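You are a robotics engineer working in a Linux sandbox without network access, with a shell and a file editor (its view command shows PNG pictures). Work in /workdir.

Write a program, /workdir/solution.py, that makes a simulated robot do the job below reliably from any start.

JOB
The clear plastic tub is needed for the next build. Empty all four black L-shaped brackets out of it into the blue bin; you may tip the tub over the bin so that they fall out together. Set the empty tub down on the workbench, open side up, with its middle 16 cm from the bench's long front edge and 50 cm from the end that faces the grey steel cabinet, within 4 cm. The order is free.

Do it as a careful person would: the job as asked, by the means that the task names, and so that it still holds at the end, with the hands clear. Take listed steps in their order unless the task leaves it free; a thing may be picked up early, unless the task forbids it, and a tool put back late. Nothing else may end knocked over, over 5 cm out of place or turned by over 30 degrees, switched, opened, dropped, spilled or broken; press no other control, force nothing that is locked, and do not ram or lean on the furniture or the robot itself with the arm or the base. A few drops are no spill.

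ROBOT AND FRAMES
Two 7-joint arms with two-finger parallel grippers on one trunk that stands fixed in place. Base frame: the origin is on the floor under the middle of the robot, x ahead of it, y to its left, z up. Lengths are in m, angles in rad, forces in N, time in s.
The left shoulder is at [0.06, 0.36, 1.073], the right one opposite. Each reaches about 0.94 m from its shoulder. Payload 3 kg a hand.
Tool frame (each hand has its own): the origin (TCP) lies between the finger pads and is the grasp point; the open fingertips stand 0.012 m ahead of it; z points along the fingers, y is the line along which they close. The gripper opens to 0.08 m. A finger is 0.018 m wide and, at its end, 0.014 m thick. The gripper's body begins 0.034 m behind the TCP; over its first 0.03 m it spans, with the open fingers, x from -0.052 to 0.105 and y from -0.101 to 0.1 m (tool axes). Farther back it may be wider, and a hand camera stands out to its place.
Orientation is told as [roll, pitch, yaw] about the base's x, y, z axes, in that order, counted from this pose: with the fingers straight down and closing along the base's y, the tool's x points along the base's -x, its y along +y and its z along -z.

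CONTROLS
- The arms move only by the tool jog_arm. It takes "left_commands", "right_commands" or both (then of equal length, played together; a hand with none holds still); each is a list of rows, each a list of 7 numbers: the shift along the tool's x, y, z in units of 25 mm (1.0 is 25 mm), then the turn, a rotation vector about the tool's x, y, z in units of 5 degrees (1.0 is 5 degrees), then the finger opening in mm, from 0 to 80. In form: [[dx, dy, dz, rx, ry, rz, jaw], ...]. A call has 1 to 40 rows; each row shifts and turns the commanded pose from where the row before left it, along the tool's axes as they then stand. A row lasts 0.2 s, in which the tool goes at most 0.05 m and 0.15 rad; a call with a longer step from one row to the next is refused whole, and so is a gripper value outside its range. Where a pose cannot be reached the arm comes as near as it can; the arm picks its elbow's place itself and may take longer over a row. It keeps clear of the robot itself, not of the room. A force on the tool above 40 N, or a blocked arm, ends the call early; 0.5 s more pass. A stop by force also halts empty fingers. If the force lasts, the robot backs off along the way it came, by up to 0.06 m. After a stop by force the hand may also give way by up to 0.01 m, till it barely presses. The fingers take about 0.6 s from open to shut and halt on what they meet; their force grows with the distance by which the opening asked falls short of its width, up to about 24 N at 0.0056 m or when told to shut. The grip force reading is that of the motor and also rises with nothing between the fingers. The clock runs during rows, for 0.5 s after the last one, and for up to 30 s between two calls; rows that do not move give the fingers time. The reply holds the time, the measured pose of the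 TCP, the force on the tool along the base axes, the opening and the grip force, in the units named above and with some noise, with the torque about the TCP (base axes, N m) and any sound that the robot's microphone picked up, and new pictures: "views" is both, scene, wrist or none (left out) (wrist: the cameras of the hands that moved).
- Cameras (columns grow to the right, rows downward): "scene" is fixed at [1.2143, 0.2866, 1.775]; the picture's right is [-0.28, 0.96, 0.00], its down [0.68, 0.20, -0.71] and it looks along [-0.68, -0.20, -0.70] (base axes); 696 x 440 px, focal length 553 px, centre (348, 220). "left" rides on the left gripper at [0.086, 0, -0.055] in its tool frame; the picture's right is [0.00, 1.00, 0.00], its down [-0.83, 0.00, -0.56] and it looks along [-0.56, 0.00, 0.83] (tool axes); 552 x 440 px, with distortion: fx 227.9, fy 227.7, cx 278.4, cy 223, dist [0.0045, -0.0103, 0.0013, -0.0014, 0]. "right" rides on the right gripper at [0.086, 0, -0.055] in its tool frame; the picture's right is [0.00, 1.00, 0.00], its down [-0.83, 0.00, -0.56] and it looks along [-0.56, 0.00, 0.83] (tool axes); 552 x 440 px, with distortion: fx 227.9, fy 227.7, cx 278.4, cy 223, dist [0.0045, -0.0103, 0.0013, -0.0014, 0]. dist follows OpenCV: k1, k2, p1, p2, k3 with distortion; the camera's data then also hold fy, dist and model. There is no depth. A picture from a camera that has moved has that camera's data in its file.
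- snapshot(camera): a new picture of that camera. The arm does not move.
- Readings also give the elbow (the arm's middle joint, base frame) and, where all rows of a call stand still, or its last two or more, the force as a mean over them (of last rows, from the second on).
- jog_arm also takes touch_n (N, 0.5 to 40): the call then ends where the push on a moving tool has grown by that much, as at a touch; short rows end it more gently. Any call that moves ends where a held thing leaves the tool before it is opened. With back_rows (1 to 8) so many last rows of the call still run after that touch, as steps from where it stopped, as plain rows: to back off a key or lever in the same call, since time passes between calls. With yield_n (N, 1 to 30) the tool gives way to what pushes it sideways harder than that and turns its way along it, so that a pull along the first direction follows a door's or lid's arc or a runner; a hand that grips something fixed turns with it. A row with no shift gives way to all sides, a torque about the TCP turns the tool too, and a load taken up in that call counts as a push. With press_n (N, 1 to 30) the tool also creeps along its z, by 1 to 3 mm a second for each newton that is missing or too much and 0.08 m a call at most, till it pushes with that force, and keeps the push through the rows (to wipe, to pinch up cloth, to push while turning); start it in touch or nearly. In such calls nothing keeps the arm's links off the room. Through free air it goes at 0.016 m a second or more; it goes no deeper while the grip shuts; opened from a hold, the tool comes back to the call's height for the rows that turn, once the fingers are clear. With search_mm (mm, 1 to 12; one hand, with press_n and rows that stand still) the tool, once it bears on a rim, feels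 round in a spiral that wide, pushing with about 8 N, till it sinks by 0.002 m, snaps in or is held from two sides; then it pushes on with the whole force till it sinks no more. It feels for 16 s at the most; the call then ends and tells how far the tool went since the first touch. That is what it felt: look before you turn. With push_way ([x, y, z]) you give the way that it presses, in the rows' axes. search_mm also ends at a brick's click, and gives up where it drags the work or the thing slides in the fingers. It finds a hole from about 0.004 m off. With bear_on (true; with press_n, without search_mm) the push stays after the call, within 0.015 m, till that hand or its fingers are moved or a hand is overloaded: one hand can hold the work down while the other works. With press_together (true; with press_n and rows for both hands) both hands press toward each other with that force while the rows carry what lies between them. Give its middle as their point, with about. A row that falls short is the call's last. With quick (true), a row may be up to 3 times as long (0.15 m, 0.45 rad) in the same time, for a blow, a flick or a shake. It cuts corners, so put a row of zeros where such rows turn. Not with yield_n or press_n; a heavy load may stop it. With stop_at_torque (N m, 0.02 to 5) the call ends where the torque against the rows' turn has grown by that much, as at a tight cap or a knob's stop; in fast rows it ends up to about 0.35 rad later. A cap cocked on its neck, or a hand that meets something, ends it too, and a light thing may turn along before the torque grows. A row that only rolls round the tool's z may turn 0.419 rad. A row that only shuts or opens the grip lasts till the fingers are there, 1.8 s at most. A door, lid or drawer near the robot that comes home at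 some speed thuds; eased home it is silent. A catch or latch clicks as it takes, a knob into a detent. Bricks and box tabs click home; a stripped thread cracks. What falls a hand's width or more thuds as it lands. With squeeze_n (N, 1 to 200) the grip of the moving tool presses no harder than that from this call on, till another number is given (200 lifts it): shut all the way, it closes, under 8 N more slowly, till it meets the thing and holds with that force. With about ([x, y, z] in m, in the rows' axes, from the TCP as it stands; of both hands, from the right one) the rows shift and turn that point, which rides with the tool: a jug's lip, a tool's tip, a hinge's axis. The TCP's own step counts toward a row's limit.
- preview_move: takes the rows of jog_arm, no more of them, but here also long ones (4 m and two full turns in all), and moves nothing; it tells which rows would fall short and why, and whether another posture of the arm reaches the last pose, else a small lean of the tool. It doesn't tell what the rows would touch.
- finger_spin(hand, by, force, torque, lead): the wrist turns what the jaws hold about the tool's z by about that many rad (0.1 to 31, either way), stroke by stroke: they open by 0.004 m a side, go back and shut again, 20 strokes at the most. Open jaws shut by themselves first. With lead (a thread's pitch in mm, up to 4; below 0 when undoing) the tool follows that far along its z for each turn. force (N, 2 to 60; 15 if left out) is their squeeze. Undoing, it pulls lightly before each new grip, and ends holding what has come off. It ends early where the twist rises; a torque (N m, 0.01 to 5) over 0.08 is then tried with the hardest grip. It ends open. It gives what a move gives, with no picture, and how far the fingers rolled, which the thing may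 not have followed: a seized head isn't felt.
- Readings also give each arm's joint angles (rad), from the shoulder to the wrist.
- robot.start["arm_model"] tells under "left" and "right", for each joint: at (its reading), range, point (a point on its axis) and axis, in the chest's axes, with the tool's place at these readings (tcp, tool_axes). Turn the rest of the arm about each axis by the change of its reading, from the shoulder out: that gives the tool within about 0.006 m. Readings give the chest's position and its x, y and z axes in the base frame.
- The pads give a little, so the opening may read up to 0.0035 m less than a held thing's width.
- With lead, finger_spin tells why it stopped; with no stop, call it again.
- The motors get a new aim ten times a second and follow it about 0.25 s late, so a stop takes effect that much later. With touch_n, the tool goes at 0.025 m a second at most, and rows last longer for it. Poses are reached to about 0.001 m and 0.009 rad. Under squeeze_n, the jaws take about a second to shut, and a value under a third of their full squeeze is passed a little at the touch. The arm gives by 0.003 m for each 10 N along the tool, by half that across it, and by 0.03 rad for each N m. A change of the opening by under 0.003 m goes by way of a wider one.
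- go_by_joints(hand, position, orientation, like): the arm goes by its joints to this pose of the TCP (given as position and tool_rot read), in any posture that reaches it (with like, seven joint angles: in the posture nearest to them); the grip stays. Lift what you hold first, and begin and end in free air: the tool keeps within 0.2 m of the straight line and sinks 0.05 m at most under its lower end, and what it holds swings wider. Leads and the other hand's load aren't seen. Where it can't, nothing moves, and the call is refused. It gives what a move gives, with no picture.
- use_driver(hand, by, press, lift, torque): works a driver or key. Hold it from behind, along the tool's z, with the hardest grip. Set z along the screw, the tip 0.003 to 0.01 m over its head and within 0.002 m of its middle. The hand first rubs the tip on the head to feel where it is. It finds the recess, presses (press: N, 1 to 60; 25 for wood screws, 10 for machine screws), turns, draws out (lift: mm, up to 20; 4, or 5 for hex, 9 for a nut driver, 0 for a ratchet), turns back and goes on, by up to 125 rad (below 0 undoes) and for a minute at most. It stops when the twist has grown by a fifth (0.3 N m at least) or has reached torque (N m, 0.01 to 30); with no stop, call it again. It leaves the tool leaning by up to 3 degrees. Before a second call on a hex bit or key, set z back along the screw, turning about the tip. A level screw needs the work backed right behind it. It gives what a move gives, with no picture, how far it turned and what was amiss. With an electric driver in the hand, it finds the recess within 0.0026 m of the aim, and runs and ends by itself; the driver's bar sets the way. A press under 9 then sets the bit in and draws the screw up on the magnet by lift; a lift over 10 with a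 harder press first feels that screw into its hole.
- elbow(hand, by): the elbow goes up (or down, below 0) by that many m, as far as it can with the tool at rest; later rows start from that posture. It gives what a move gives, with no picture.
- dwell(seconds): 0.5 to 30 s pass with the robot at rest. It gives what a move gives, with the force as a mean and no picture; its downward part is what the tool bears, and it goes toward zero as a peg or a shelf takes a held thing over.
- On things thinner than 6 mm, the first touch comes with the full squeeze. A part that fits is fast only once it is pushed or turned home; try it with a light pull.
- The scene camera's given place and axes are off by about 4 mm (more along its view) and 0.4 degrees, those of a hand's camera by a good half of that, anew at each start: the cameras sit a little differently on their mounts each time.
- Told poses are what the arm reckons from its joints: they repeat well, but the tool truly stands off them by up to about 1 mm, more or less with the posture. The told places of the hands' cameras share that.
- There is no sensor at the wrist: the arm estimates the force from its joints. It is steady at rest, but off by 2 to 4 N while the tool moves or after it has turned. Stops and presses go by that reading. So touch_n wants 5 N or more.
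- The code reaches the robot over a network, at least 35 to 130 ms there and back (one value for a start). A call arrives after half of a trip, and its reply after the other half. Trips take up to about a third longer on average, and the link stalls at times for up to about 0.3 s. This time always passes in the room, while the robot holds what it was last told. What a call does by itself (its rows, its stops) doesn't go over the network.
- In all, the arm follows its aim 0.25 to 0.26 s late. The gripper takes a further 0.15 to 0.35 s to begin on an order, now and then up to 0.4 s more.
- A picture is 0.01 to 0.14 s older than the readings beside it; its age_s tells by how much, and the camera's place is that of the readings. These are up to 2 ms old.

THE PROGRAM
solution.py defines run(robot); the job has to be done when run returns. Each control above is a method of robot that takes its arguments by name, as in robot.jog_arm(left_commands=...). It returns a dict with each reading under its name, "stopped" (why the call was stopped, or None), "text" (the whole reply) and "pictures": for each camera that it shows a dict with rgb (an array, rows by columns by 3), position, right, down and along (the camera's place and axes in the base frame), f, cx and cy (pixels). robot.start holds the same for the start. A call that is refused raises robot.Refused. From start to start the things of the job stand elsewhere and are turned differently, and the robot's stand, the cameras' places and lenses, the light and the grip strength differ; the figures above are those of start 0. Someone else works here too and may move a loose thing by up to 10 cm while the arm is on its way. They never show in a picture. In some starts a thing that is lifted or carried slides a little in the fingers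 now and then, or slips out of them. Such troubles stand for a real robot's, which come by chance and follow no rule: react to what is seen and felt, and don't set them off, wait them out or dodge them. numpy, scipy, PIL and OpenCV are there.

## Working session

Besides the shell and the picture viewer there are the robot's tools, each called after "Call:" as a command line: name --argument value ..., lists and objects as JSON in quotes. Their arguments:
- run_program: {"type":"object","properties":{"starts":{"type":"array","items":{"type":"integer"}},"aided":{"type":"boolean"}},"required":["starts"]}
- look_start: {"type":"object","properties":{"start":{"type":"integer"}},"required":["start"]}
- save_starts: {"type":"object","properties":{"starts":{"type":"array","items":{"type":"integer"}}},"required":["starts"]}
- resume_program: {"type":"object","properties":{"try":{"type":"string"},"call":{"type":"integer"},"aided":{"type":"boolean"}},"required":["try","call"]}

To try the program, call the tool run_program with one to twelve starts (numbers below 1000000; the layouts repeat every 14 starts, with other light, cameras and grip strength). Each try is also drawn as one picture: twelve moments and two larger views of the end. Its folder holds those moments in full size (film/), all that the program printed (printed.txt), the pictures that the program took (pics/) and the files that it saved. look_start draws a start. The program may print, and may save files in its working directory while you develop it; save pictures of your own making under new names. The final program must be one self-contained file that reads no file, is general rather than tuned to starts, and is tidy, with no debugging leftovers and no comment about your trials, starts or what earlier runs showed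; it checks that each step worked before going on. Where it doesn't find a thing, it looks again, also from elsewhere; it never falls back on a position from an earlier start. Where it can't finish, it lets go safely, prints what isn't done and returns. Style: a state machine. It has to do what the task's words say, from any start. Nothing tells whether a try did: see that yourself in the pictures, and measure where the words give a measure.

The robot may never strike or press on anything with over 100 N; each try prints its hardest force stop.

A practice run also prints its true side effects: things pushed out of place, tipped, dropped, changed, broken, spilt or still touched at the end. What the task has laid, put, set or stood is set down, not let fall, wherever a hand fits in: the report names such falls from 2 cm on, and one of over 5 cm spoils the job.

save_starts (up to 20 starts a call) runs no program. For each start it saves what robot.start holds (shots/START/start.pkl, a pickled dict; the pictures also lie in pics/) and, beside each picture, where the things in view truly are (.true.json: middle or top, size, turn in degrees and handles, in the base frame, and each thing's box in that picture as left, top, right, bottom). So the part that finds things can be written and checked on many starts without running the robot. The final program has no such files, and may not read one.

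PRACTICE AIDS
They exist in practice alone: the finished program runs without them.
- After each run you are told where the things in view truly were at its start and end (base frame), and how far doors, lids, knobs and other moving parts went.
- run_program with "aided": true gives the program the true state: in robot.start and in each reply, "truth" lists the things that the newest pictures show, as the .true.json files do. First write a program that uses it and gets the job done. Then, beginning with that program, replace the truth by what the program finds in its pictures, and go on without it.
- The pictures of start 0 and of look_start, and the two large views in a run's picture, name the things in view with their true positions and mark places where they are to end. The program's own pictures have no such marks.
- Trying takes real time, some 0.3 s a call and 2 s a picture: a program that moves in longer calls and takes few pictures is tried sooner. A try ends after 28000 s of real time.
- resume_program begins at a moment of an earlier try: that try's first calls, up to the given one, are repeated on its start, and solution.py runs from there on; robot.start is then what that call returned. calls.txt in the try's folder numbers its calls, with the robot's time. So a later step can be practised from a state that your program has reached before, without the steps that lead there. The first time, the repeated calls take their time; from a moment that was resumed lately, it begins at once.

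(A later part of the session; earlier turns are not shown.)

```bash
cd /workdir/dev; cat p1_geometry.py p2_planning.py
```

```text
"""Empties the brackets from the clear tub into the blue bin and stands the tub at its place.

One hand pinches a wall of the tub and tips it over the bin, a corner first. Where that hand does not
reach the tub's place, it stands the tub down for the other one. The bench's corner, the bin and the
tub are found with the hands' cameras. The state machine is the class Job, at the end of the file.
"""
from collections import namedtuple

import cv2
import numpy as np
from scipy import ndimage
from scipy.spatial.transform import Rotation

# Known things, in m. A box's frame lies in the middle of its underside, x along its length.
BENCH_Z = 0.90
TUB = np.array([0.200, 0.145, 0.052])
TUB_DRAFT = np.radians(5.5)
BIN = np.array([0.235, 0.150, 0.125])       # +x is the end with the low wall
BIN_LOW_WALL = 0.065
GOAL_FROM_FRONT, GOAL_FROM_END = 0.16, 0.50
WORK_DEPTH = 0.29                           # the bench's front strip; tools lie behind it

DOWN = np.diag([-1.0, 1.0, -1.0])
NO_POINTS = np.empty((0, 3))
SWING = 14                                  # poses on the way to a place above the bench
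PINCH_DEPTH = 0.023                         # of the TCP under the tub's rim
CARRY_Z = BENCH_Z + BIN[2] + 0.06 + TUB[2] - PINCH_DEPTH    # clears the bin even if the tub sags
JAW_WALL, JAW_BRACKET = 28, 62              # mm


# ---------------------------------------------------------------- geometry

def rot_y(a):
    c, s = np.cos(a), np.sin(a)
    return np.array([[c, 0, s], [0, 1, 0], [-s, 0, c]])


def rot_z(a):
    c, s = np.cos(a), np.sin(a)
    return np.array([[c, -s, 0], [s, c, 0], [0, 0, 1]])


def rotvec(R):
    return Rotation.from_matrix(R).as_rotvec()


def frame(R, p):
    T = np.eye(4)
    T[:3, :3], T[:3, 3] = R, p
    return T


def on_bench(x, y, yaw):
    return frame(rot_z(yaw), [x, y, BENCH_Z])


def inv(T):
    return np.linalg.inv(T)


def apply(T, points):
    """Points (n, 3) moved by one pose or by a stack of poses."""
    return np.asarray(points) @ np.swapaxes(T[..., :3, :3], -1, -2) + T[..., None, :3, 3]


def raised(T, height):
    return frame(T[:3, :3], T[:3, 3] + [0, 0, height])


def apart(A, B):
    """How far the end of a box moves between two poses, about."""
    return np.linalg.norm(A[:3, 3] - B[:3, 3]) + 0.1 * np.linalg.norm(rotvec(A[:3, :3].T @ B[:3, :3]))


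def wrap(angle, period=2 * np.pi):
    return (angle + period / 2) % period - period / 2


def heading(v):
    return np.arctan2(v[1], v[0])


def outline(length, width, z, n):
    """4 n points round a level rectangle."""
    c = np.array([[1, 1], [-1, 1], [-1, -1], [1, -1], [1, 1]]) * [length / 2, width / 2]
    xy = np.vstack([np.linspace(a, b, n, endpoint=False) for a, b in zip(c, c[1:])])
    return np.column_stack([xy, np.full(len(xy), z)])


def box_distance(T, size, points):
    """Distance of points from a solid box; negative inside."""
    d = np.abs((points - T[:3, 3]) @ T[:3, :3] - [0, 0, size[2] / 2]) - np.asarray(size) / 2
    return np.linalg.norm(np.maximum(d, 0), axis=-1) + np.minimum(d.max(axis=-1), 0)


def blend(A, B, n, yaw=0.0):
    """n poses from A to B, of whose turn `yaw` is made about the vertical."""
    s = np.arange(1, n + 1)[:, None] / n
    rest = rotvec(A[:3, :3].T @ rot_z(-yaw) @ B[:3, :3])
    path = np.tile(np.eye(4), (n, 1, 1))
    path[:, :3, :3] = (Rotation.from_rotvec(s * [0, 0, yaw]).as_matrix() @ A[:3, :3]
                       @ Rotation.from_rotvec(s * rest).as_matrix())
    path[:, :3, 3] = A[:3, 3] + s * (B[:3, 3] - A[:3, 3])
    return path


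def resample(start, path, step, turn):
    """The path from `start` on, cut so that no step exceeds `step` (m) or `turn` (rad)."""
    poses = []
    for T in path:
        size = max(np.linalg.norm(T[:3, 3] - start[:3, 3]) / step,
                   np.linalg.norm(rotvec(start[:3, :3].T @ T[:3, :3])) / turn)
        poses.extend(blend(start, T, max(1, int(np.ceil(size)))))
        start = T
    return poses


def rows_along(start, path, jaw):
    rows = []
    for T in path:
        D = inv(start) @ T
        rows.append([float(v) for v in (*(D[:3, 3] / 0.025), *(np.degrees(rotvec(D[:3, :3])) / 5), jaw)])
        start = T
    return rows


TUB_FLOOR = TUB[:2] - 2 * TUB[2] * np.tan(TUB_DRAFT)
TUB_POINTS = np.vstack([outline(*TUB, 16), outline(*TUB_FLOOR, 0, 16)])

# Balls (x, y, z, radius; tool frame) that enclose the hand, its camera and the wrist.
HAND = np.array([[0, y, -0.064, 0.033] for y in np.linspace(-0.075, 0.075, 7)]
                + [[-0.03, 0, -0.06, 0.03], [0.085, 0, -0.065, 0.035], [0.05, 0, -0.09, 0.035],
                   [0, 0.035, -0.025, 0.015], [0, -0.035, -0.025, 0.015], [0, 0, -0.12, 0.055],
                   [0, 0, -0.17, 0.075], [0, 0, -0.22, 0.07], [0, 0, -0.26, 0.06]])
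FOREARM_RADIUS = 0.075


class Chain:
    """Kinematics of one arm, for many postures at once."""

    def __init__(self, start, side):
        model = start["arm_model"][side]
        C = np.array(start["chest axes"], float).T
        chest = np.array(start["chest position"], float)
        self.at, self.range = np.array(model["at"]), np.array(model["range"])
        self.point = np.array(model["point"]) @ C.T + chest
        self.axis = np.array(model["axis"]) @ C.T
        self.axis /= np.linalg.norm(self.axis, axis=1)[:, None]
        self.cross = np.array([np.cross(np.eye(3), a) for a in self.axis])
        tool_axes = Rotation.from_matrix(C @ np.array(model["tool_axes"]).T).as_matrix()
        self.tool = frame(tool_axes, C @ model["tcp"] + chest)
        self.shoulder = self.point[1]
        self.roll_sign = -np.sign(self.axis[6] @ tool_axes[:, 2])

    def forward(self, q):
        R, t = np.tile(np.eye(3), (len(q), 1, 1)), np.zeros((len(q), 3))
        points, axes = np.empty((2, len(q), 7, 3))
        for j, K in enumerate(self.cross):
            points[:, j], axes[:, j] = R @ self.point[j] + t, R @ self.axis[j]
            d = (q[:, j] - self.at[j])[:, None, None]
            R = R @ (np.eye(3) + np.sin(d) * K + (1 - np.cos(d)) * (K @ K))
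            t = points[:, j] - R @ self.point[j]
        return R @ self.tool[:3, :3], R @ self.tool[:3, 3] + t, points, axes

    def solve(self, q, poses, steps=5):
        """Postures near q that reach the poses, their errors and their joints' places."""
        low, high = self.range[:, 0] + 0.03, self.range[:, 1] - 0.03
        for k in range(steps + 1):
            R, p, points, axes = self.forward(q)
            D = poses[:, :3, :3] @ R.transpose(0, 2, 1)
            error = np.hstack([poses[:, :3, 3] - p, 0.3 * Rotation.from_matrix(D).as_rotvec()])
            if k == steps:
                return q, np.linalg.norm(error, axis=1), points
            Jt = np.concatenate([np.cross(axes, p[:, None] - points), 0.3 * axes], axis=2)
            outward = (Jt @ error[..., None])[..., 0] * (q - (low + high) / 2) > 0
            weight = np.where(outward, np.clip(np.minimum(q - low, high - q) / 0.4, 0.01, 1), 1.0)
            W = Jt * weight[..., None]
            dq = (W @ np.linalg.solve(Jt.transpose(0, 2, 1) @ W + 1e-4 * np.eye(6), error[..., None]))[..., 0]
            dq *= np.minimum(1, 0.3 / (np.abs(dq).max(axis=1) + 1e-9))[:, None]
            q = np.clip(q + dq, low, high)

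    def swing(self, q, A, B, n=SWING):
        """A path between two about upright poses that turns the way the wrist has room for."""
        yaw = heading(B[:3, 1]) - heading(A[:3, 1])
        carried = heading(B[:3, 3] - self.shoulder) - heading(A[:3, 3] - self.shoulder)
        to_middle = carried + self.roll_sign * (self.range[6].mean() - q[6])
        return blend(A, B, n, to_middle + wrap(yaw - to_middle))

    def spare_reach(self, poses):
        """Rough reach to spare (m) at about upright poses."""
        flange = poses[..., :3, 3] - 0.207 * poses[..., :3, 2]
        return 0.80 - np.linalg.norm(flange - self.shoulder, axis=-1)

    def above(self, poses):
        """The poses at the height for carrying; a little under it where the arm is at full stretch."""
        top = poses.copy()
        top[..., 2, 3] = CARRY_Z
        top[..., 2, 3] -= np.clip(3 * (0.025 - self.spare_reach(top)), 0, 0.025)
        return top


# ---------------------------------------------------------------- planning

class World:
    """What is known of the bench and the things on it."""

    def __init__(self):
        self.bench = None           # at the front corner by the cabinet; x to the back, y along the edge
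        self.bin = None
        self.tub = None
        self.in_tub = NO_POINTS     # points of what lies in the tub
        self.relays = []            # where the tub has been stood for the other hand
        self.strays = []            # the points of each bracket that lies on the bench

    @property
    def goal(self):
        return apply(self.bench, [[GOAL_FROM_FRONT, GOAL_FROM_END, 0]])[0]

    def depth(self, points):
        """How far points lie behind the bench's front edge."""
        return (points - self.bench[:3, 3]) @ self.bench[:3, 0]

    def clearance(self, centres, radii):
        """Least gap between balls (..., n, 3) and the bin, the bench and the tools on it."""
        height = centres[..., 2] - BENCH_Z
        if self.bin is None:
            return (height - 0.15 - radii).min(axis=-1)
        depth = self.depth(centres)
        gaps = [box_distance(self.bin, BIN, centres), np.maximum(height, -depth),
                np.maximum(height - 0.05, WORK_DEPTH + 0.02 - depth),
                np.maximum(height - 0.15, WORK_DEPTH + 0.14 - depth)]
        return (np.min(gaps, axis=0) - radii).min(axis=-1)

    def hand_clearance(self, poses):
        return self.clearance(apply(poses, HAND[:, :3]), HAND[:, 3])

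    def gap_to_bin_walls(self, poses):
        """Least gap between the bin's walls and a tub at each of the poses."""
        local = apply(inv(self.bin) @ poses, TUB_POINTS)
        out = np.abs(local[..., :2]) - BIN[:2] / 2
        beside = np.linalg.norm(np.maximum(out, 0), axis=-1) - np.minimum(out.max(axis=-1), 0)
        return np.hypot(beside, np.maximum(local[..., 2] - BIN[2], 0)).min(axis=-1)

    def keep_over_bench(self, paths, pinch):
        """The paths, bent so that the held tub never hangs out over the bench's front edge."""
        depth = self.depth((paths @ inv(pinch))[..., :3, 3])
        least = np.minimum(0.06, np.minimum(depth[..., :1], depth[..., -1:]))
        paths = paths.copy()
        paths[..., :3, 3] += np.maximum(least - depth, 0)[..., None] * self.bench[:3, 0]
        return paths

    def room_for_tub(self, poses):
        """Least gap round a tub that stands at each of the poses."""
        rim = apply(poses, outline(*TUB, 8))
        depth = self.depth(rim)
        room = np.minimum(box_distance(self.bin, BIN, rim), WORK_DEPTH + 0.02 - depth).min(axis=-1)
        room = np.minimum(room, depth.min(axis=-1) + 0.03)
        for stray in self.strays:
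            room = np.minimum(room, box_distance(np.eye(4), TUB, apply(inv(poses), stray[::8])).min(axis=-1))
        return room


def ranked(plans):
    """Plans (score, ...), the best first."""
    return sorted(plans, key=lambda plan: -plan[0])


def rate_paths(chain, q, paths, world):
    """Follows paths (n, k, 4, 4) from posture q: the least margin of each and its last posture.

    A margin of 1 is ample; below 0 the path is out of reach or collides."""
    q = np.broadcast_to(q, (len(paths), 7))
    margin = np.minimum(1.0, (world.hand_clearance(paths).min(axis=1) - 0.005) / 0.03)
    for k in range(paths.shape[1]):
        q, error, joints = chain.solve(q, paths[:, k])
        forearm = joints[:, 4:5] + np.linspace(0, 0.8, 5)[:, None] * (joints[:, 3:4] - joints[:, 4:5])
        joint_room = np.minimum(q - chain.range[:, 0], chain.range[:, 1] - q).min(axis=1)
        stretch = np.linalg.norm(joints[:, 4] - chain.shoulder, axis=1)
        margin = np.min([margin, (world.clearance(forearm, FOREARM_RADIUS) - 0.01) / 0.04,
                         (joint_room - 0.06) / 0.3, (0.716 - stretch) / 0.03, (0.003 - error) / 0.001], axis=0)
    return margin, q


def wall_pinches():
    """Tool poses in the tub's frame that pinch a wall from above, the camera over the next corner."""
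    pinches = []
    for wall in range(4):
        out = TUB[wall % 2] / 2 - 0.0015 - PINCH_DEPTH * np.tan(TUB_DRAFT)
        along = (TUB[1 - wall % 2] - TUB[1]) / 2
        for flip in (1, -1):
            R = rot_z(wall * np.pi / 2)
            pinches.append(frame(R @ rot_y(TUB_DRAFT) @ rot_z(flip * np.pi / 2) @ DOWN,
                                 R @ [out, -flip * along, TUB[2] - PINCH_DEPTH]))
    return np.array(pinches)


def reach_down(chain, q, start, target):
    """From `start` to above `target` and down to it."""
    above = chain.above(target)
    return np.concatenate([chain.swing(q, start, above), blend(above, target, 4)])


TIP_ANGLES = np.radians(np.arange(0, 126, 7.8))
SAFE_STEP = 8
SAFE_TILT = TIP_ANGLES[SAFE_STEP]
TIP_DIP = 0.04


def tipping(chain, world, pinch, lean, way, shift):
    """Tool poses that tip the held tub over a far corner, and how deep that corner dips into the bin.

    The tub's low side lies `lean` off the direction away from the hand; it tips toward the heading
    `way`, its lip `shift` along the bin from the middle."""
    away = np.round(heading(pinch[:3, 2]) / (np.pi / 2)) * np.pi / 2
    low = away + lean
    lip = np.array([np.sign(np.cos(low)) * TUB[0] / 2, np.sign(np.sin(low)) * TUB[1] / 2, TUB[2]])
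    forward = world.bin[:3, :3].T @ [np.cos(way), np.sin(way), 0]
    aim = apply(world.bin, [[shift - 0.01 - 0.015 * forward[0], 0.012 * forward[1], 0]])[0]
    tubs = np.tile(np.eye(4), (len(TIP_ANGLES), 1, 1))
    tubs[:, :3, :3] = [rot_z(way) @ rot_y(a) @ rot_z(-low) for a in TIP_ANGLES]
    tubs[:, :3, 3] = aim - tubs[:, :3, :3] @ lip
    tubs[:, 2, 3] += BIN[2] - apply(tubs, TUB_POINTS)[..., 2].min(axis=1) + BENCH_Z

    # Nothing leaves the tub below the safe tilt: till then it may be where the arm reaches with ease.
    early = np.clip((SAFE_TILT - TIP_ANGLES) / np.radians(45), 0, 1)[:, None]
    tubs[:, :2, 3] += early * (world.bin[:2, 3] - tubs[0, :2, 3])
    inward = chain.shoulder[:2] - tubs[:, :2, 3]
    inward /= np.linalg.norm(inward, axis=1)[:, None]
    tubs[:, :2, 3] += inward * np.clip(0.06 - chain.spare_reach(tubs @ pinch)[:, None], 0, 0.14 * early)

    # From then on the corner sinks into the bin, as far as tub and hand stay clear of its walls.
    local = apply(inv(world.bin) @ tubs, TUB_POINTS)
    inset = (BIN[:2] / 2 - np.abs(local[..., :2])).min(axis=-1)
    late = np.clip((TIP_ANGLES - SAFE_TILT) / np.radians(20), 0, 1)[:, None]
    dip = np.clip((inset - 0.022) * 4, 0, late * (TIP_DIP + 0.02))
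    lift = (BIN[2] + 0.02 + 0.04 * early - dip - local[..., 2]).max(axis=1)
    balls = apply(inv(world.bin) @ tubs @ pinch, HAND[:, :3])
    beside = np.linalg.norm(np.maximum(np.abs(balls[..., :2]) - BIN[:2] / 2, 0), axis=-1)
    keep = HAND[:, 3] + 0.025
    floor = np.where(beside < keep, BIN[2] + np.sqrt(np.maximum(keep ** 2 - beside ** 2, 0)), keep + 0.02)
    tubs[:, 2, 3] += np.maximum(lift, (floor - balls[..., 2]).max(axis=1))
    lip_height = apply(tubs, [lip])[:, 0, 2] - BENCH_Z
    leaving = (TIP_ANGLES > np.radians(80)) & (TIP_ANGLES < np.radians(112))
    return tubs @ pinch, BIN[2] - lip_height[leaving].mean()


def plan_pours(chain, q, start, pinch, world):
    """Ways (score, path) to carry the held tub to the bin and tip it out, the best first."""
    radial = heading(world.bin[:3, 3] - chain.shoulder)
    nearer = -np.sign(np.cos(heading(world.bin[:3, 0]) - radial))
    options = []
    for sign in (1, -1):
        for lean in np.radians([30, 45, 58]):
            for way in np.radians(np.arange(75, 151, 15)):
                for shift in (0.0, 0.035 * nearer):
                    tip, dip = tipping(chain, world, pinch, sign * lean, radial + sign * way, shift)
                    merit = dip / TIP_DIP - abs(lean - np.pi / 4) - 8 * abs(shift)
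                    options.append((merit, world.keep_over_bench(chain.swing(q, start, tip[0]), pinch), tip))
    paths = np.array([np.concatenate(o[1:]) for o in options])
    margins, _ = rate_paths(chain, q, paths, world)
    clear = world.gap_to_bin_walls(paths @ inv(pinch)).min(axis=1) > 0.012
    return ranked((merit + 1.5 * m, path) for m, ok, (merit, _, _), path in zip(margins, clear, options, paths)
                  if m > 0 and ok)


YAWS = np.radians(np.arange(0, 360, 15))
LEAST_ROOM = 0.012


def plan_places(chain, q, start, pinch, world, tubs, merit, most):
    """Ways (score, path) to stand the held tub at one of the poses `tubs`, the best first."""
    tools = tubs @ pinch
    room, clear = world.room_for_tub(tubs), world.hand_clearance(tools)
    reach = chain.spare_reach(chain.above(tools))
    merit = merit + np.minimum(room / 0.04, 1) + np.minimum(reach / 0.05, 1) + np.minimum(clear / 0.03, 1)
    usable = (room > LEAST_ROOM) & (reach > 0) & (clear > 0.008) & np.isfinite(merit)
    best = [i for i in np.argsort(-merit) if usable[i]][:most]
    if not best:
        return []
    paths = world.keep_over_bench(np.array([reach_down(chain, q, start, tools[i]) for i in best]), pinch)
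    margins, ends = rate_paths(chain, q, paths, world)
    return ranked((merit[i] + m - 0.1 * abs(end[6] - q[6]), path)
                  for i, m, end, path in zip(best, margins, ends, paths) if m > 0)


def plan_goal(chain, q, start, pinch, world, misses=(0.0, 0.01)):
    """Ways to stand the held tub on its goal, or as little off it as it must be."""
    plans = []
    for miss in misses:
        spots = [world.goal[:2] + miss * rot_z(a)[:2, 0] for a in (YAWS[::3] if miss else [0])]
        tubs = np.array([on_bench(*spot, yaw) for spot in spots for yaw in YAWS])
        plans = plans or plan_places(chain, q, start, pinch, world, tubs, 0.0, 60)
    return plans


def plan_relay(chain, q, start, pinch, world, helper):
    """Ways to stand the held tub where the other arm, in the state `helper`, takes it with ease."""
    other = helper[0]
    middle = (inv(world.bench) @ world.bin)[1, 3]
    spots = apply(world.bench, [[x, middle + y, 0] for x in np.arange(0.07, 0.21, 0.015)
                                for y in np.arange(-0.3, 0.301, 0.015)])
    tubs = np.array([on_bench(x, y, yaw) for x, y, _ in spots for yaw in YAWS])
    tubs = tubs[chain.spare_reach(tubs @ pinch) > 0]
    tubs = tubs[world.room_for_tub(tubs) > LEAST_ROOM]
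    takes = tubs[:, None] @ wall_pinches()
    ease = np.minimum(other.spare_reach(other.above(takes)) / 0.04, (world.hand_clearance(takes) - 0.005) / 0.03)
    merit = np.where(ease.max(axis=1) > 0.1, np.minimum(ease.max(axis=1), 1), -np.inf)
    for earlier in world.relays:
        merit -= 2 * (np.linalg.norm(tubs[:, :3, 3] - earlier, axis=1) < 0.025)
    plans = plan_places(chain, q, start, pinch, world, tubs, merit, 200)
    if not plans:
        return []
    takes = (np.array([path[-1] for _, path in plans]) @ inv(pinch))[:, None] @ wall_pinches()
    near = (other.spare_reach(other.above(takes)) > 0) & (world.hand_clearance(takes) > 0.005)
    margins = np.zeros(near.shape)
    margins[near] = rate_paths(*helper[:2], np.array([reach_down(*helper, take) for take in takes[near]]), world)[0]
    return ranked((score + (3 + m) * (m > 0.1), path) for (score, path), m in zip(plans, margins.max(axis=1)))


LEADS_ON = 20


def plan_grasps(chain, q, start, world, loaded, bad_grasps):
    """Ways (score, path, pinch) to take the tub; those from which the job goes on score LEADS_ON more."""
    pinches = wall_pinches()
    paths = np.array([reach_down(chain, q, start, world.tub @ pinch) for pinch in pinches])
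    plans = []
    for pinch, path, margin, end in zip(pinches, paths, *rate_paths(chain, q, paths, world)):
        if margin <= 0:
            continue
        onward = (plan_pours if loaded else plan_goal)(chain, end, path[SWING - 1], pinch, world)
        under_fingers = (np.abs(apply(inv(path[-1]), world.in_tub)[:, :2]) < [0.009, 0.024]).all(axis=1).any()
        failures = sum(apart(path[-1], bad) < 0.02 for bad in bad_grasps)
        plans.append((1.5 * margin - 0.1 * abs(end[6] - q[6]) - 1.5 * under_fingers - 3 * failures
                      + (LEADS_ON + onward[0][0] if onward else 0), path, pinch))
    return plans


def narrowest_pinch(points, yaw):
    """Where fingers turned by `yaw` best close on these points and land beside them, and the width between."""
    along, across = np.moveaxis(np.abs((points - points[::2, None]) @ rot_z(yaw))[..., :2], -1, 0)
    between = (along < 0.014) & (across < 0.05)
    width = 2 * (across * between).max(axis=1)
    filled = (between & (along < 0.008)).sum(axis=1) * FINE_CELL ** 2 / 0.016
    best = (width - 1.3 * np.minimum(filled, 0.03)).argmin()
    return points[2 * best, :2], width[best]


def plan_fetches(chain, q, start, world, points):
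    """Ways (score, path) down to a bracket on the bench and, after SWING + 4 poses, on into the bin's mouth."""
    balls = np.vstack([HAND, [[0, y, 0, 0.011] for y in (-0.038, 0.038)]])
    options = []
    for yaw in YAWS:
        middle, width = narrowest_pinch(points, yaw)
        for lean in np.radians([0, -10, 10, -20, 20, -35, 35]):
            R = rot_z(yaw) @ rot_y(lean) @ DOWN
            pinch = frame(R, [*middle, BENCH_Z + 0.016])
            drop = frame(R, world.bin[:3, 3] + [0, 0, BIN[2] + 0.025])
            path = np.concatenate([reach_down(chain, q, start, pinch), blend(pinch, chain.above(pinch), 4),
                                   blend(chain.above(pinch), chain.above(drop), 5), [drop]])
            gap = min((box_distance(box, size, apply(path[:SWING + 4], balls[:, :3])) - balls[:, 3]).min()
                      for box, size in ((world.tub, TUB), (world.bin, BIN)))
            options.append((gap, width, abs(lean), path))
    margins, _ = rate_paths(chain, q, np.array([option[-1] for option in options]), world)
    return ranked((m + min(gap / 0.02, 1) - 80 * width - lean, path)
                  for m, (gap, width, lean, path) in zip(margins, options) if m > 0 and gap > 0.003 and width < 0.052)


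CAMERA_IN_TOOL = np.array([0.086, 0.0, -0.055])


def viewpoint(eye, target, yaw=None):
    """The tool pose with its camera at `eye` and the target in the clear part of the picture."""
    d = np.asarray(target, float) - eye
    yaw = heading(d) if yaw is None else yaw
    slant = np.arctan2(d[0] * np.cos(yaw) + d[1] * np.sin(yaw), -d[2])
    R = rot_z(yaw) @ rot_y(np.radians(22) - slant) @ DOWN
    return frame(R, eye - R @ CAMERA_IN_TOOL)


def plan_looks(chain, q, start, world, spot, height):
    """Ways (score, path) to poses from which the hand's camera looks steeply down on a spot, the best first."""
    inward = np.append(chain.shoulder[:2] - spot[:2], 0)
    inward /= np.linalg.norm(inward)
    options = []
    for back in (0.0, 0.04, 0.08, 0.13, 0.19, 0.25):
        for yaw in np.radians(np.arange(0, 360, 30)):
            eye = spot + back * inward + [-0.04 * np.cos(yaw), -0.04 * np.sin(yaw), height]
            options.append((back, chain.swing(q, start, viewpoint(eye, spot, yaw), 10)))
    margins, ends = rate_paths(chain, q, np.array([path for _, path in options]), world)
    return ranked((m - 12 * back - 0.25 * abs(end[6] - q[6]), path)
                  for m, end, (back, path) in zip(margins, ends, options) if m > 0)
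```

```bash
cd /workdir/dev; cat p3_vision.py p4_machine.py
```

```text
# ---------------------------------------------------------------- vision

WOOD_TINT = 0.53        # log(red / blue) of the bench's wood against that of grey
RED_PER_GREEN = 1.65    # the same against its log(green / blue)
FULL = 248              # from this level on, a colour may be cut off
FINGER_PROFILE = ((-0.004, 0.015), (0.019, 0.015), (-0.004, -0.02), (0.004, -0.04), (0.042, -0.04))

Sample = namedtuple("Sample", "warm light blue clear burnt")


def tint_of(rgb):
    """log(red / blue) of each pixel; told from the green where the red is overexposed."""
    red, green = (np.log((rgb[..., k] + 10) / (rgb[..., 2] + 10)) for k in (0, 1))
    sound = (rgb[..., 0] < FULL) & (rgb[..., 0] > 80)
    by_green = RED_PER_GREEN * green + np.median((red - RED_PER_GREEN * green)[sound])
    return np.where(rgb[..., 0] < FULL, red, np.maximum(red, by_green))


class View:
    """A picture with its camera.

    `warm` is 1 on the wood, about 0.5 on wood behind the clear tub, 0 on grey and below 0 on the bin.
    `light` is the brightness, 1 on the wood. `clear` is 0 where the camera's own hand is in the way.
    `burnt` is 1 where the picture is so overexposed that bare wood may read as pale."""

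    def __init__(self, picture, tool=None, jaw=0.08):
        self.eye = np.array(picture["position"], float)
        self.axes = np.array([picture[k] for k in ("right", "down", "along")], float)
        self.f = np.array([picture["f"], picture.get("fy", picture["f"])])
        self.centre = np.array([picture["cx"], picture["cy"]]) - 0.5
        self.dist = picture.get("dist", np.zeros(5))
        rgb = cv2.GaussianBlur(picture["rgb"].astype(np.float32), (0, 0), 0.8)
        self.clear = np.ones(rgb.shape[:2], np.float32)
        if tool is not None:
            for s in (1, -1):
                finger = [[x, s * (jaw / 2 + y), z] for x in (-0.014, 0.014) for y, z in FINGER_PROFILE]
                self.clear[self.cover(apply(tool, finger))] = 0
            self.clear[int(0.87 * len(rgb)):] = 0
        light = rgb.sum(axis=2)
        lit = (self.clear > 0) & (light >= np.percentile(light, 30))
        tint = tint_of(rgb)
        wood = lit & (tint >= np.percentile(tint[lit], 98) - 0.3 * WOOD_TINT)
        self.warm = 1 + (tint - np.median(tint[wood])) / WOOD_TINT
        self.light = light / np.median(light[wood])
        self.blue = rgb[..., 2]
        self.burnt = (rgb[..., 1] >= FULL).astype(np.float32)

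    def project(self, points):
        c = (np.asarray(points) - self.eye) @ self.axes.T
        xy = c[..., :2] / np.maximum(c[..., 2:], 1e-4)
        x, y = xy[..., 0], xy[..., 1]
        r2 = np.minimum(x * x + y * y, 3.0)
        k1, k2, p1, p2, k3 = self.dist
        bend = np.stack([2 * p1 * x * y + p2 * (r2 + 2 * x * x), p1 * (r2 + 2 * y * y) + 2 * p2 * x * y], axis=-1)
        xy = xy * (1 + r2 * (k1 + r2 * (k2 + r2 * k3)))[..., None] + np.clip(bend, -0.05, 0.05)
        return np.clip(xy * self.f + self.centre, -5000, 5000)

    def sample(self, points):
        pixels = np.moveaxis(self.project(points)[..., ::-1], -1, 0)
        warm, light, blue, clear, burnt = (ndimage.map_coordinates(layer, pixels, order=1) for layer in
                                           (self.warm, self.light, self.blue, self.clear, self.burnt))
        return Sample(warm, light, blue, clear > 0.99, burnt > 0.5)

    def cover(self, points):
        """Mask of the pixels within the outline of the points."""
        mask = np.zeros(self.clear.shape, np.uint8)
        cv2.fillConvexPoly(mask, cv2.convexHull(np.round(self.project(points)).astype(np.int32)), 1)
        return mask > 0


Fit = namedtuple("Fit", "pose support share")


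class Shape:
    """An open box with sloping sides, and the test by which its outline shows in a picture."""

    def __init__(self, top, foot, height, front_height, contrast):
        self.contrast = contrast
        low, high, front = outline(*foot, 0, 1), outline(*top, height, 1), outline(*top, front_height, 1)
        after = [1, 2, 3, 0]
        walls = np.cross(low[after] - low, high - low)
        walls /= np.linalg.norm(walls, axis=1)[:, None]
        up = np.array([0, 0, 1.0])
        edges = [edge for i, j, rim in zip(range(4), after, (high, high, high, front))
                 for edge in ((rim[i], rim[j], walls[i], up, 22), (low[i], low[j], walls[i], -up, 22),
                              (low[j], high[j], walls[i], walls[j], 4))]
        rows = [(a + s * (b - a), (b - a) / np.linalg.norm(b - a), n1, n2)
                for a, b, n1, n2, count in edges for s in np.linspace(0.08, 0.92, count)]
        self.points, self.along, self.face1, self.face2 = map(np.array, zip(*rows))

    def silhouette(self, T, view):
        """Points on the outline as the view sees it, and the way outward from each."""
        ray = self.points - apply(inv(T), [view.eye])
        on = ((ray * self.face1).sum(axis=1) < 0) != ((ray * self.face2).sum(axis=1) < 0)
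        out = np.cross(ray[on], self.along[on])
        out *= (np.sign((out * (self.face1 + self.face2)[on]).sum(axis=1)) / np.linalg.norm(out, axis=1))[:, None]
        return apply(T, self.points[on]), out @ T[:3, :3].T

    def measure(self, T, view, reach):
        """For each outline point: its place, the way outward, the offset (m) of the edge found,
        the size of a pixel, whether an edge was found and how surely one should show there."""
        points, out = self.silhouette(T, view)
        ray = points - view.eye
        pixel = np.maximum(ray @ view.axes[2], 0.01) / view.f[0]
        span = np.linspace(-1, 1, 41)
        offsets = span * np.maximum(reach, 3 * pixel)[:, None]
        gap = np.maximum(2 * pixel, reach / 20)[:, None]
        inner, outer = (view.sample(points[:, None] + (offsets + s * gap)[..., None] * out[:, None]) for s in (-1, 1))
        strength, due = self.contrast(inner, outer, -ray[:, 2:] / np.linalg.norm(ray, axis=1)[:, None])
        due = due * (inner.clear & outer.clear)
        strength = np.where(due > 0, strength, 0) * (1 - 0.3 * span ** 2)
        near = np.abs(offsets - np.take_along_axis(offsets, strength.argmax(axis=1)[:, None], 1)) <= gap
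        weight = near * np.maximum(strength - 0.6 * strength.max(axis=1, keepdims=True), 0) + 1e-9
        offset = (weight * offsets).sum(axis=1) / weight.sum(axis=1)
        return points, out, offset, pixel, strength.max(axis=1) > 0, due[:, 30]

    def measure_all(self, T, views, reach):
        return map(np.concatenate, zip(*(self.measure(T, view, reach) for view in views)))

    def fit(self, start, views, reaches):
        """Slides and turns the box on the bench till its outline suits the views.

        `support` counts the outline points that show their edge, in the direction that has the
        fewest; `share` is the part of the outline due that was found."""
        T, motion = start, np.zeros(3)
        prior = np.diag(1 / np.array([0.03, 0.03, 0.3]) ** 2)
        for reach in reaches:
            points, out, offset, pixel, found, _ = self.measure_all(T, views, reach)
            J = np.column_stack([out[:, :2], np.cross(points - T[:3, 3], out)[:, 2]])
            noise = np.hypot(pixel, 0.001)
            step = np.zeros(3)
            for spread in (reach, reach / 2, reach / 4, reach / 4):
                misfit = (offset - J @ step) / np.maximum(spread, 1.5 * noise)
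                weight = found / ((1 + misfit ** 2) * 3 * noise) ** 2
                step = np.linalg.solve(J.T @ (J * weight[:, None]) + prior, J.T @ (weight * offset) - prior @ motion)
            motion += step
            T = frame(rot_z(motion[2]) @ start[:3, :3], start[:3, 3] + [*motion[:2], 0])
        _, out, offset, pixel, found, due = self.measure_all(T, views, 0.005)
        hit = found & (np.abs(offset) < np.maximum(0.0035, 1.6 * pixel))
        across = out[hit, :2] / (np.linalg.norm(out[hit, :2], axis=1)[:, None] + 1e-9)
        return Fit(T, np.linalg.eigvalsh(across.T @ across)[0], hit.sum() / max(hit.sum() + due[~hit].sum(), 1))


def clear_on_wood(inner, outer, steepness):
    """The tub pales the wood behind it; seen at a slant, it does so only faintly."""
    step = outer.warm - inner.warm
    edge = (step > 0.1) & (outer.warm > 0.62) & (inner.warm > 0.08) & (inner.light > 0.5)
    due = (outer.warm > 0.25) & (outer.light > 0.4) & (inner.warm > -0.2)
    return edge * np.sqrt(np.abs(step)), due * np.clip((steepness - 0.55) / 0.3, 0.15, 1)


def blue_on_anything(inner, outer, steepness):
    """The bin is colder than all round it, though its foot mirrors the wood."""
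    step = np.clip(outer.warm, -1, 1) - np.clip(inner.warm, -1, 1)
    edge = (step > 0.3) & (outer.warm > -0.35) & ((inner.warm < -0.15) | (inner.warm < 0.6) & (inner.light < 0.7))
    return edge * np.sqrt(np.abs(step)), np.ones(step.shape)


TUB_SHAPE = Shape(TUB[:2], TUB_FLOOR, TUB[2], TUB[2], clear_on_wood)
BIN_SHAPE = Shape(BIN[:2], BIN[:2] - 0.008, BIN[2], BIN_LOW_WALL, blue_on_anything)
FROM_AFAR = (0.04, 0.03, 0.02, 0.012, 0.006, 0.003)
FROM_NEAR = (0.012, 0.008, 0.005, 0.003)
CELL, FINE_CELL = 0.004, 0.002


def level_grid(z, cell=CELL):
    """Points of a level plane before the robot; rows go along x, columns along y."""
    x, y = np.meshgrid(np.arange(0.3, 1.15, cell), np.arange(-1.1, 0.9, cell), indexing="ij")
    return np.stack([x, y, np.full_like(x, z)], axis=-1)


def floor_grid(box, size):
    """Points just above the bench over a rectangle round a frame."""
    x, y = (np.arange(-s / 2, s / 2, FINE_CELL) for s in size)
    return apply(box, np.stack(np.meshgrid(x, y, [0.008], indexing="ij"), axis=-1)[:, :, 0])


def fit_line(u, v):
    """Slope and offset of the line v(u) that most points lie on, and how many do."""
    best = np.zeros(len(u), bool)
    for slope in np.linspace(-0.2, 0.2, 41):
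        rest = v - slope * u
        close = np.abs(rest[:, None] - rest) < 0.004
        best = max(best, close[close.sum(axis=1).argmax()], key=np.sum)
    return (*np.polyfit(u[best], v[best], 1), best.sum())


def find_bench(view):
    """The frame of the bench's front corner at the cabinet's end (the robot's right), or None."""
    grid = level_grid(BENCH_Z, FINE_CELL)
    seen = view.sample(grid)
    wooden = (seen.warm > 0.5) & (seen.light > 0.3) & seen.clear
    labels, count = ndimage.label(ndimage.binary_opening(wooden, iterations=2))
    if not count:
        return None
    wood = labels == 1 + np.bincount(labels.ravel())[1:].argmax()
    edges = []
    for axis in (0, 1):
        top, clear, place = (np.moveaxis(a, axis, 0) for a in (wood, seen.clear, grid))
        first, line = top.argmax(axis=0), np.arange(top.shape[1])
        points = place[first, line][(first > 6) & clear[first - 6, line]]
        if len(points) < 60:
            return None
        edges.append(fit_line(points[:, 1 - axis], points[:, axis] - FINE_CELL / 2))
    (a, x0, front_count), (b, y0, end_count) = edges
    if front_count < 90 or end_count < 50 or abs(a + b) > 0.06:
        return None
    x = (x0 + a * y0) / (1 - a * b)
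    bench = on_bench(x, y0 + b * x, -np.arctan(a))
    beyond = apply(inv(bench), grid[wood])[:, :2].min(axis=1) < -0.02
    return bench if beyond.mean() < 0.02 else None


def looks_blue(seen):
    return np.where((seen.warm < -0.5) & (seen.light > 0.12), 1, -1)


def looks_pale(seen):
    return (seen.light > 0.45) * (seen.warm > 0.2) * np.clip((0.8 - seen.warm) * 8, -1, 1)


def box_candidates(views, size, judge, count):
    """The likeliest poses for a box that the judge sees within its outline and not round it."""
    grid = level_grid(BENCH_Z + size[2] / 2)
    samples = [view.sample(grid) for view in views]
    evidence = sum(s.clear * judge(s) for s in samples) / np.maximum(sum(s.clear for s in samples), 1)
    span = np.arange(-45, 46) * CELL
    u, v = np.meshgrid(span, span, indexing="ij")
    yaws = np.radians(np.arange(0, 180, 7.5))
    scores = []
    for yaw in yaws:
        out = np.maximum(np.abs(u * np.cos(yaw) + v * np.sin(yaw)) - size[0] / 2,
                         np.abs(v * np.cos(yaw) - u * np.sin(yaw)) - size[1] / 2)
        inside, ring = out < 0, (out > 0.012) & (out < 0.04)
        kernel = inside / inside.sum() - ring / ring.sum()
        scores.append(cv2.filter2D(evidence.astype(np.float32), -1, kernel.astype(np.float32)))
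    scores = np.array(scores)
    for _ in range(count):
        k, i, j = np.unravel_index(scores.argmax(), scores.shape)
        yield on_bench(*grid[i, j, :2], yaws[k])
        similar = np.abs(wrap(yaws - yaws[k], np.pi)) < 0.4
        scores[similar, max(i - 8, 0):i + 9, max(j - 8, 0):j + 9] = -np.inf


def find_bin(views, last):
    """The bin's pose, or None. With few views, nearly all of its outline has to show."""
    guesses = list(box_candidates(views, BIN, looks_blue, 5)) + ([] if last is None else [last])
    guesses += [T @ frame(rot_z(np.pi), np.zeros(3)) for T in guesses]
    fits = [BIN_SHAPE.fit(T, views, FROM_AFAR) for T in guesses]
    best = max(fits, key=lambda fit: fit.share * (fit.support >= 10))
    return best.pose if best.support >= 10 and best.share > (0.85 if len(views) < 3 else 0.7) else None


def pale_inside(view, tub):
    """Whether the wood shows pale, or burnt out, over most of a tub's floor."""
    seen = view.sample(floor_grid(tub, TUB_FLOOR))
    pale = (seen.light > 0.45) & ((seen.warm > 0.1) | seen.burnt) & (seen.warm < 0.8)
    return (seen.clear & pale).sum() > 0.5 * seen.clear.sum()


def find_tub(view, world):
    """The pose of the tub as it stands on the bench, or None."""
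    fits = [TUB_SHAPE.fit(T, [view], FROM_AFAR[1:]) for T in box_candidates([view], TUB, looks_pale, 8)]
    fits = [fit for fit in fits if fit.support >= 15 and fit.share > 0.75 and pale_inside(view, fit.pose)
            and 0 < world.depth(fit.pose[:3, 3]) < WORK_DEPTH + 0.1]
    return max(fits, key=lambda fit: fit.share * min(fit.support, 30)).pose if fits else None


def follow_tub(view, last):
    """The tub's pose if it stands close to where it was last seen, else None."""
    fit = TUB_SHAPE.fit(last, [view], FROM_NEAR)
    return fit.pose if fit.support >= 12 and fit.share > 0.6 and apart(fit.pose, last) < 0.02 else None


def tub_stands_at(view, tub, world):
    """Whether a close view suits this pose: the wood is pale behind the tub and nowhere else."""
    span = np.arange(-0.16, 0.16, 0.003)
    spots = np.stack(np.meshgrid(span + view.eye[0], span + view.eye[1], [BENCH_Z]), axis=-1).reshape(-1, 3)
    rays = view.eye - spots
    depth = world.depth(spots)
    useful = (rays[:, 2] > 0.6 * np.linalg.norm(rays, axis=1)) & (depth > 0.006) & (depth < WORK_DEPTH)
    spots, rays = spots[useful], rays[useful]
    passing = spots[:, None] + np.linspace(0, TUB[2], 14)[:, None] * (rays / rays[:, 2:])[:, None]
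    behind = box_distance(tub, TUB - [0.02, 0.02, 0], passing).min(axis=1) <= 0
    beside = box_distance(tub, TUB, passing).min(axis=1) > 0.005
    seen = view.sample(spots)
    wrong = behind & (seen.warm > 0.85) | beside & (seen.warm > 0.2) & (seen.warm < 0.68) & ~seen.burnt
    return (wrong & (seen.light > 0.5) & seen.clear).sum() <= 0.03 * seen.clear.sum()


def black_patches(view, grid, where):
    """The points of each black patch that shows on that part of a grid."""
    seen = view.sample(grid)
    black = ndimage.binary_opening((seen.light < 0.33) & (seen.warm > -0.9) & seen.clear & where)
    labels, count = ndimage.label(ndimage.binary_closing(black, iterations=2))
    patches = [grid[labels == k + 1] for k in range(count)]
    return [patch for patch in patches if len(patch) * FINE_CELL ** 2 > 1.5e-4]


def parts_in_tub(view, tub, world):
    """Points of the black things on the tub's floor."""
    grid = floor_grid(tub, TUB_FLOOR - 0.008)
    return np.vstack([NO_POINTS, *black_patches(view, grid, world.depth(grid) > 0.005)])


def parts_on_bench(view, world, earlier=None):
    """Black patches of a bracket's size on the bench, outside the bin and the tub.

    Among the tools behind the front strip, a patch counts only where an `earlier` view from the same
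    place shows nothing black."""
    along = (inv(world.bench) @ world.bin)[1, 3]
    grid = floor_grid(world.bench @ frame(np.eye(3), [0.28, along, 0]), (0.55, 1.1))
    rays = view.eye - grid
    where = rays[..., 2] > 0.65 * np.linalg.norm(rays, axis=-1)
    for box, size in ((world.bin, BIN), (world.tub, TUB)):
        passing = grid[..., None, :] + np.linspace(0, size[2], 12)[:, None] * (rays / rays[..., 2:])[..., None, :]
        where &= box_distance(box, size, passing).min(axis=-1) > 0.008
    return [patch for patch in black_patches(view, grid, where) if np.ptp(patch, axis=0).max() < 0.15
            and (world.depth(patch).max() < WORK_DEPTH + 0.02
                 or earlier is not None and (earlier.sample(patch).light > 0.45).mean() > 0.7)]


def patches_near(spot, patches):
    return [patch for patch in patches if np.linalg.norm(patch.mean(axis=0) - spot) < 0.07]


def parts_show_in_bin(view, bin_pose):
    """Whether something black lies on the bin's floor."""
    seen = view.sample(floor_grid(bin_pose, BIN[:2] - 0.03))
    black = seen.clear & (seen.blue < 0.55 * np.percentile(seen.blue[seen.clear], 60))
    return ndimage.binary_opening(black).sum() * FINE_CELL ** 2 > 8e-4


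def rim_slope(view, tool, pinch):
    """Tangent of the angle, off the fingers' direction, under which the hand's camera sees the rim of
    the wall below it; None if that rim does not stand out. The tangent shrinks as the tub slides out."""
    tub = inv(pinch)[:3, :3]
    inward = tub @ np.round(np.cross(pinch[:3, 0], [0, 0, 1]))
    inward *= np.sign(inward @ inv(pinch)[:3, 3])
    eye = apply(inv(tool), [view.eye])[0]
    slopes = np.arange(0.1, 0.75, 0.004)
    across = np.array([-0.05, -0.036, -0.01, 0, 0.01, 0.036, 0.05])
    points = np.zeros((len(slopes), len(across), 1, 3)) + [0, 0, -PINCH_DEPTH]
    points[..., 0, 0] = eye[0] - (slopes[:, None] + across) * (-PINCH_DEPTH - eye[2])
    blue = np.log(view.sample(apply(tool, points + np.linspace(0.007, 0.03, 30)[:, None] * inward)).blue + 20)
    band = blue[:, 2:5].mean(axis=1)
    ridge = np.median(band - np.maximum(blue[:, :2].mean(axis=1), blue[:, 5:].mean(axis=1)), axis=1)
    ridge = ndimage.uniform_filter1d(ridge, 5)
    best = ridge.argmax()
    rival = ridge[np.abs(slopes - slopes[best]) > 0.04].max()
    return slopes[best] if ridge[best] > max(0.035, 2 * rival) else None


# ---------------------------------------------------------------- the robot

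class Trouble(Exception):
    """A step did not go as planned."""


class Arm:
    """One arm's controls in terms of tool poses. `readings` is shared by both arms."""

    def __init__(self, robot, side, readings):
        self.robot, self.side, self.readings = robot, side, readings
        self.chain = Chain(robot.start, side)
        self.jaw = 80
        self.dazzled = View(robot.start["pictures"][side]).burnt.mean() > 0.1
        outward = 1 if side == "left" else -1
        self.rest = viewpoint(np.array([0.46, 0.56 * outward, 1.42]), [0.66, 0.26 * outward, BENCH_Z])

    @property
    def pose(self):
        R = Rotation.from_euler("xyz", self.readings[self.side + "_tool_rot"]).as_matrix()
        return frame(R @ DOWN, self.readings[self.side + "_position"])

    @property
    def joints(self):
        return np.array(self.readings[self.side + "_joint angles"], float)

    @property
    def width(self):
        return self.readings[self.side + "_grip_width"]

    @property
    def holds(self):
        return self.jaw == 0 and self.width > 0.0012

    @property
    def state(self):
        """What the planners start from."""
        return self.chain, self.joints, self.pose

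    def jog(self, rows, **options):
        self.readings.update(self.robot.jog_arm(**{self.side + "_commands": rows}, **options))
        return self.readings["stopped"]

    def can_follow(self, path):
        rows = rows_along(self.pose, path, self.jaw)
        try:
            return "fall short" not in self.robot.preview_move(**{self.side + "_commands": rows})["text"]
        except self.robot.Refused:
            return False

    def choose(self, plans):
        """The best of the plans (score, path, ...) that the robot itself finds in reach, or None."""
        return next((plan for plan in plans[:12] if self.can_follow(plan[1])), None)

    def follow(self, path, step=0.03, turn=0.12, **options):
        """Moves along the path; returns why it was stopped, or None."""
        poses = resample(self.pose, path, step, turn)
        for i in range(0, len(poses), 40):
            stopped = self.jog(rows_along(self.pose, poses[i:i + 40], self.jaw), **options)
            if stopped:
                return stopped
        return None

    def move(self, path, **options):
        """Moves along the path and makes sure that its end was reached, with the load if there is one."""
        held = self.holds
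        stopped = self.follow(path, **options)
        if held and not self.holds:
            raise Trouble(f"the {self.side} hand lost its hold")
        if stopped or apart(self.pose, path[-1]) > 0.015:
            raise Trouble(f"the {self.side} hand did not arrive: {stopped or 'out of reach'}")

    def feel_down(self, target, touch_n):
        """Goes slowly to the target or till it touches; returns how far above the target it ends."""
        self.follow([target], step=0.004, touch_n=touch_n)
        return self.pose[2, 3] - target[2, 3]

    def rise(self):
        top = self.chain.above(self.pose)
        if self.pose[2, 3] < top[2, 3] - 0.005:
            self.move([top], step=0.025)

    def back_off(self):
        """Rises clear of the things on the bench: straight up at first, then nearer to the shoulder."""
        pose = self.pose
        climb = CARRY_Z + 0.02 - pose[2, 3]
        top = raised(pose, max(climb, 0.04))
        inward = np.append(self.chain.shoulder[:2] - top[:2, 3], 0)
        top[:3, 3] += inward / np.linalg.norm(inward) * np.clip(0.03 - self.chain.spare_reach(top), 0, 0.06)
        self.follow([raised(pose, np.clip(climb - 0.08, 0.005, 0.1)), top], step=0.025)

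    def park(self):
        if apart(self.pose, self.rest) > 0.03:
            self.move(self.chain.swing(self.joints, self.pose, self.rest, 8), step=0.035)

    def grip(self, jaw):
        self.jaw = jaw
        self.jog([[0, 0, 0, 0, 0, 0, jaw]] * 2)

    def release(self):
        self.grip(JAW_WALL if self.width < 0.007 else min(80, 1000 * self.width + 25))

    def view(self):
        return View(self.robot.snapshot(camera=self.side)["pictures"][self.side], self.pose, self.width)
```

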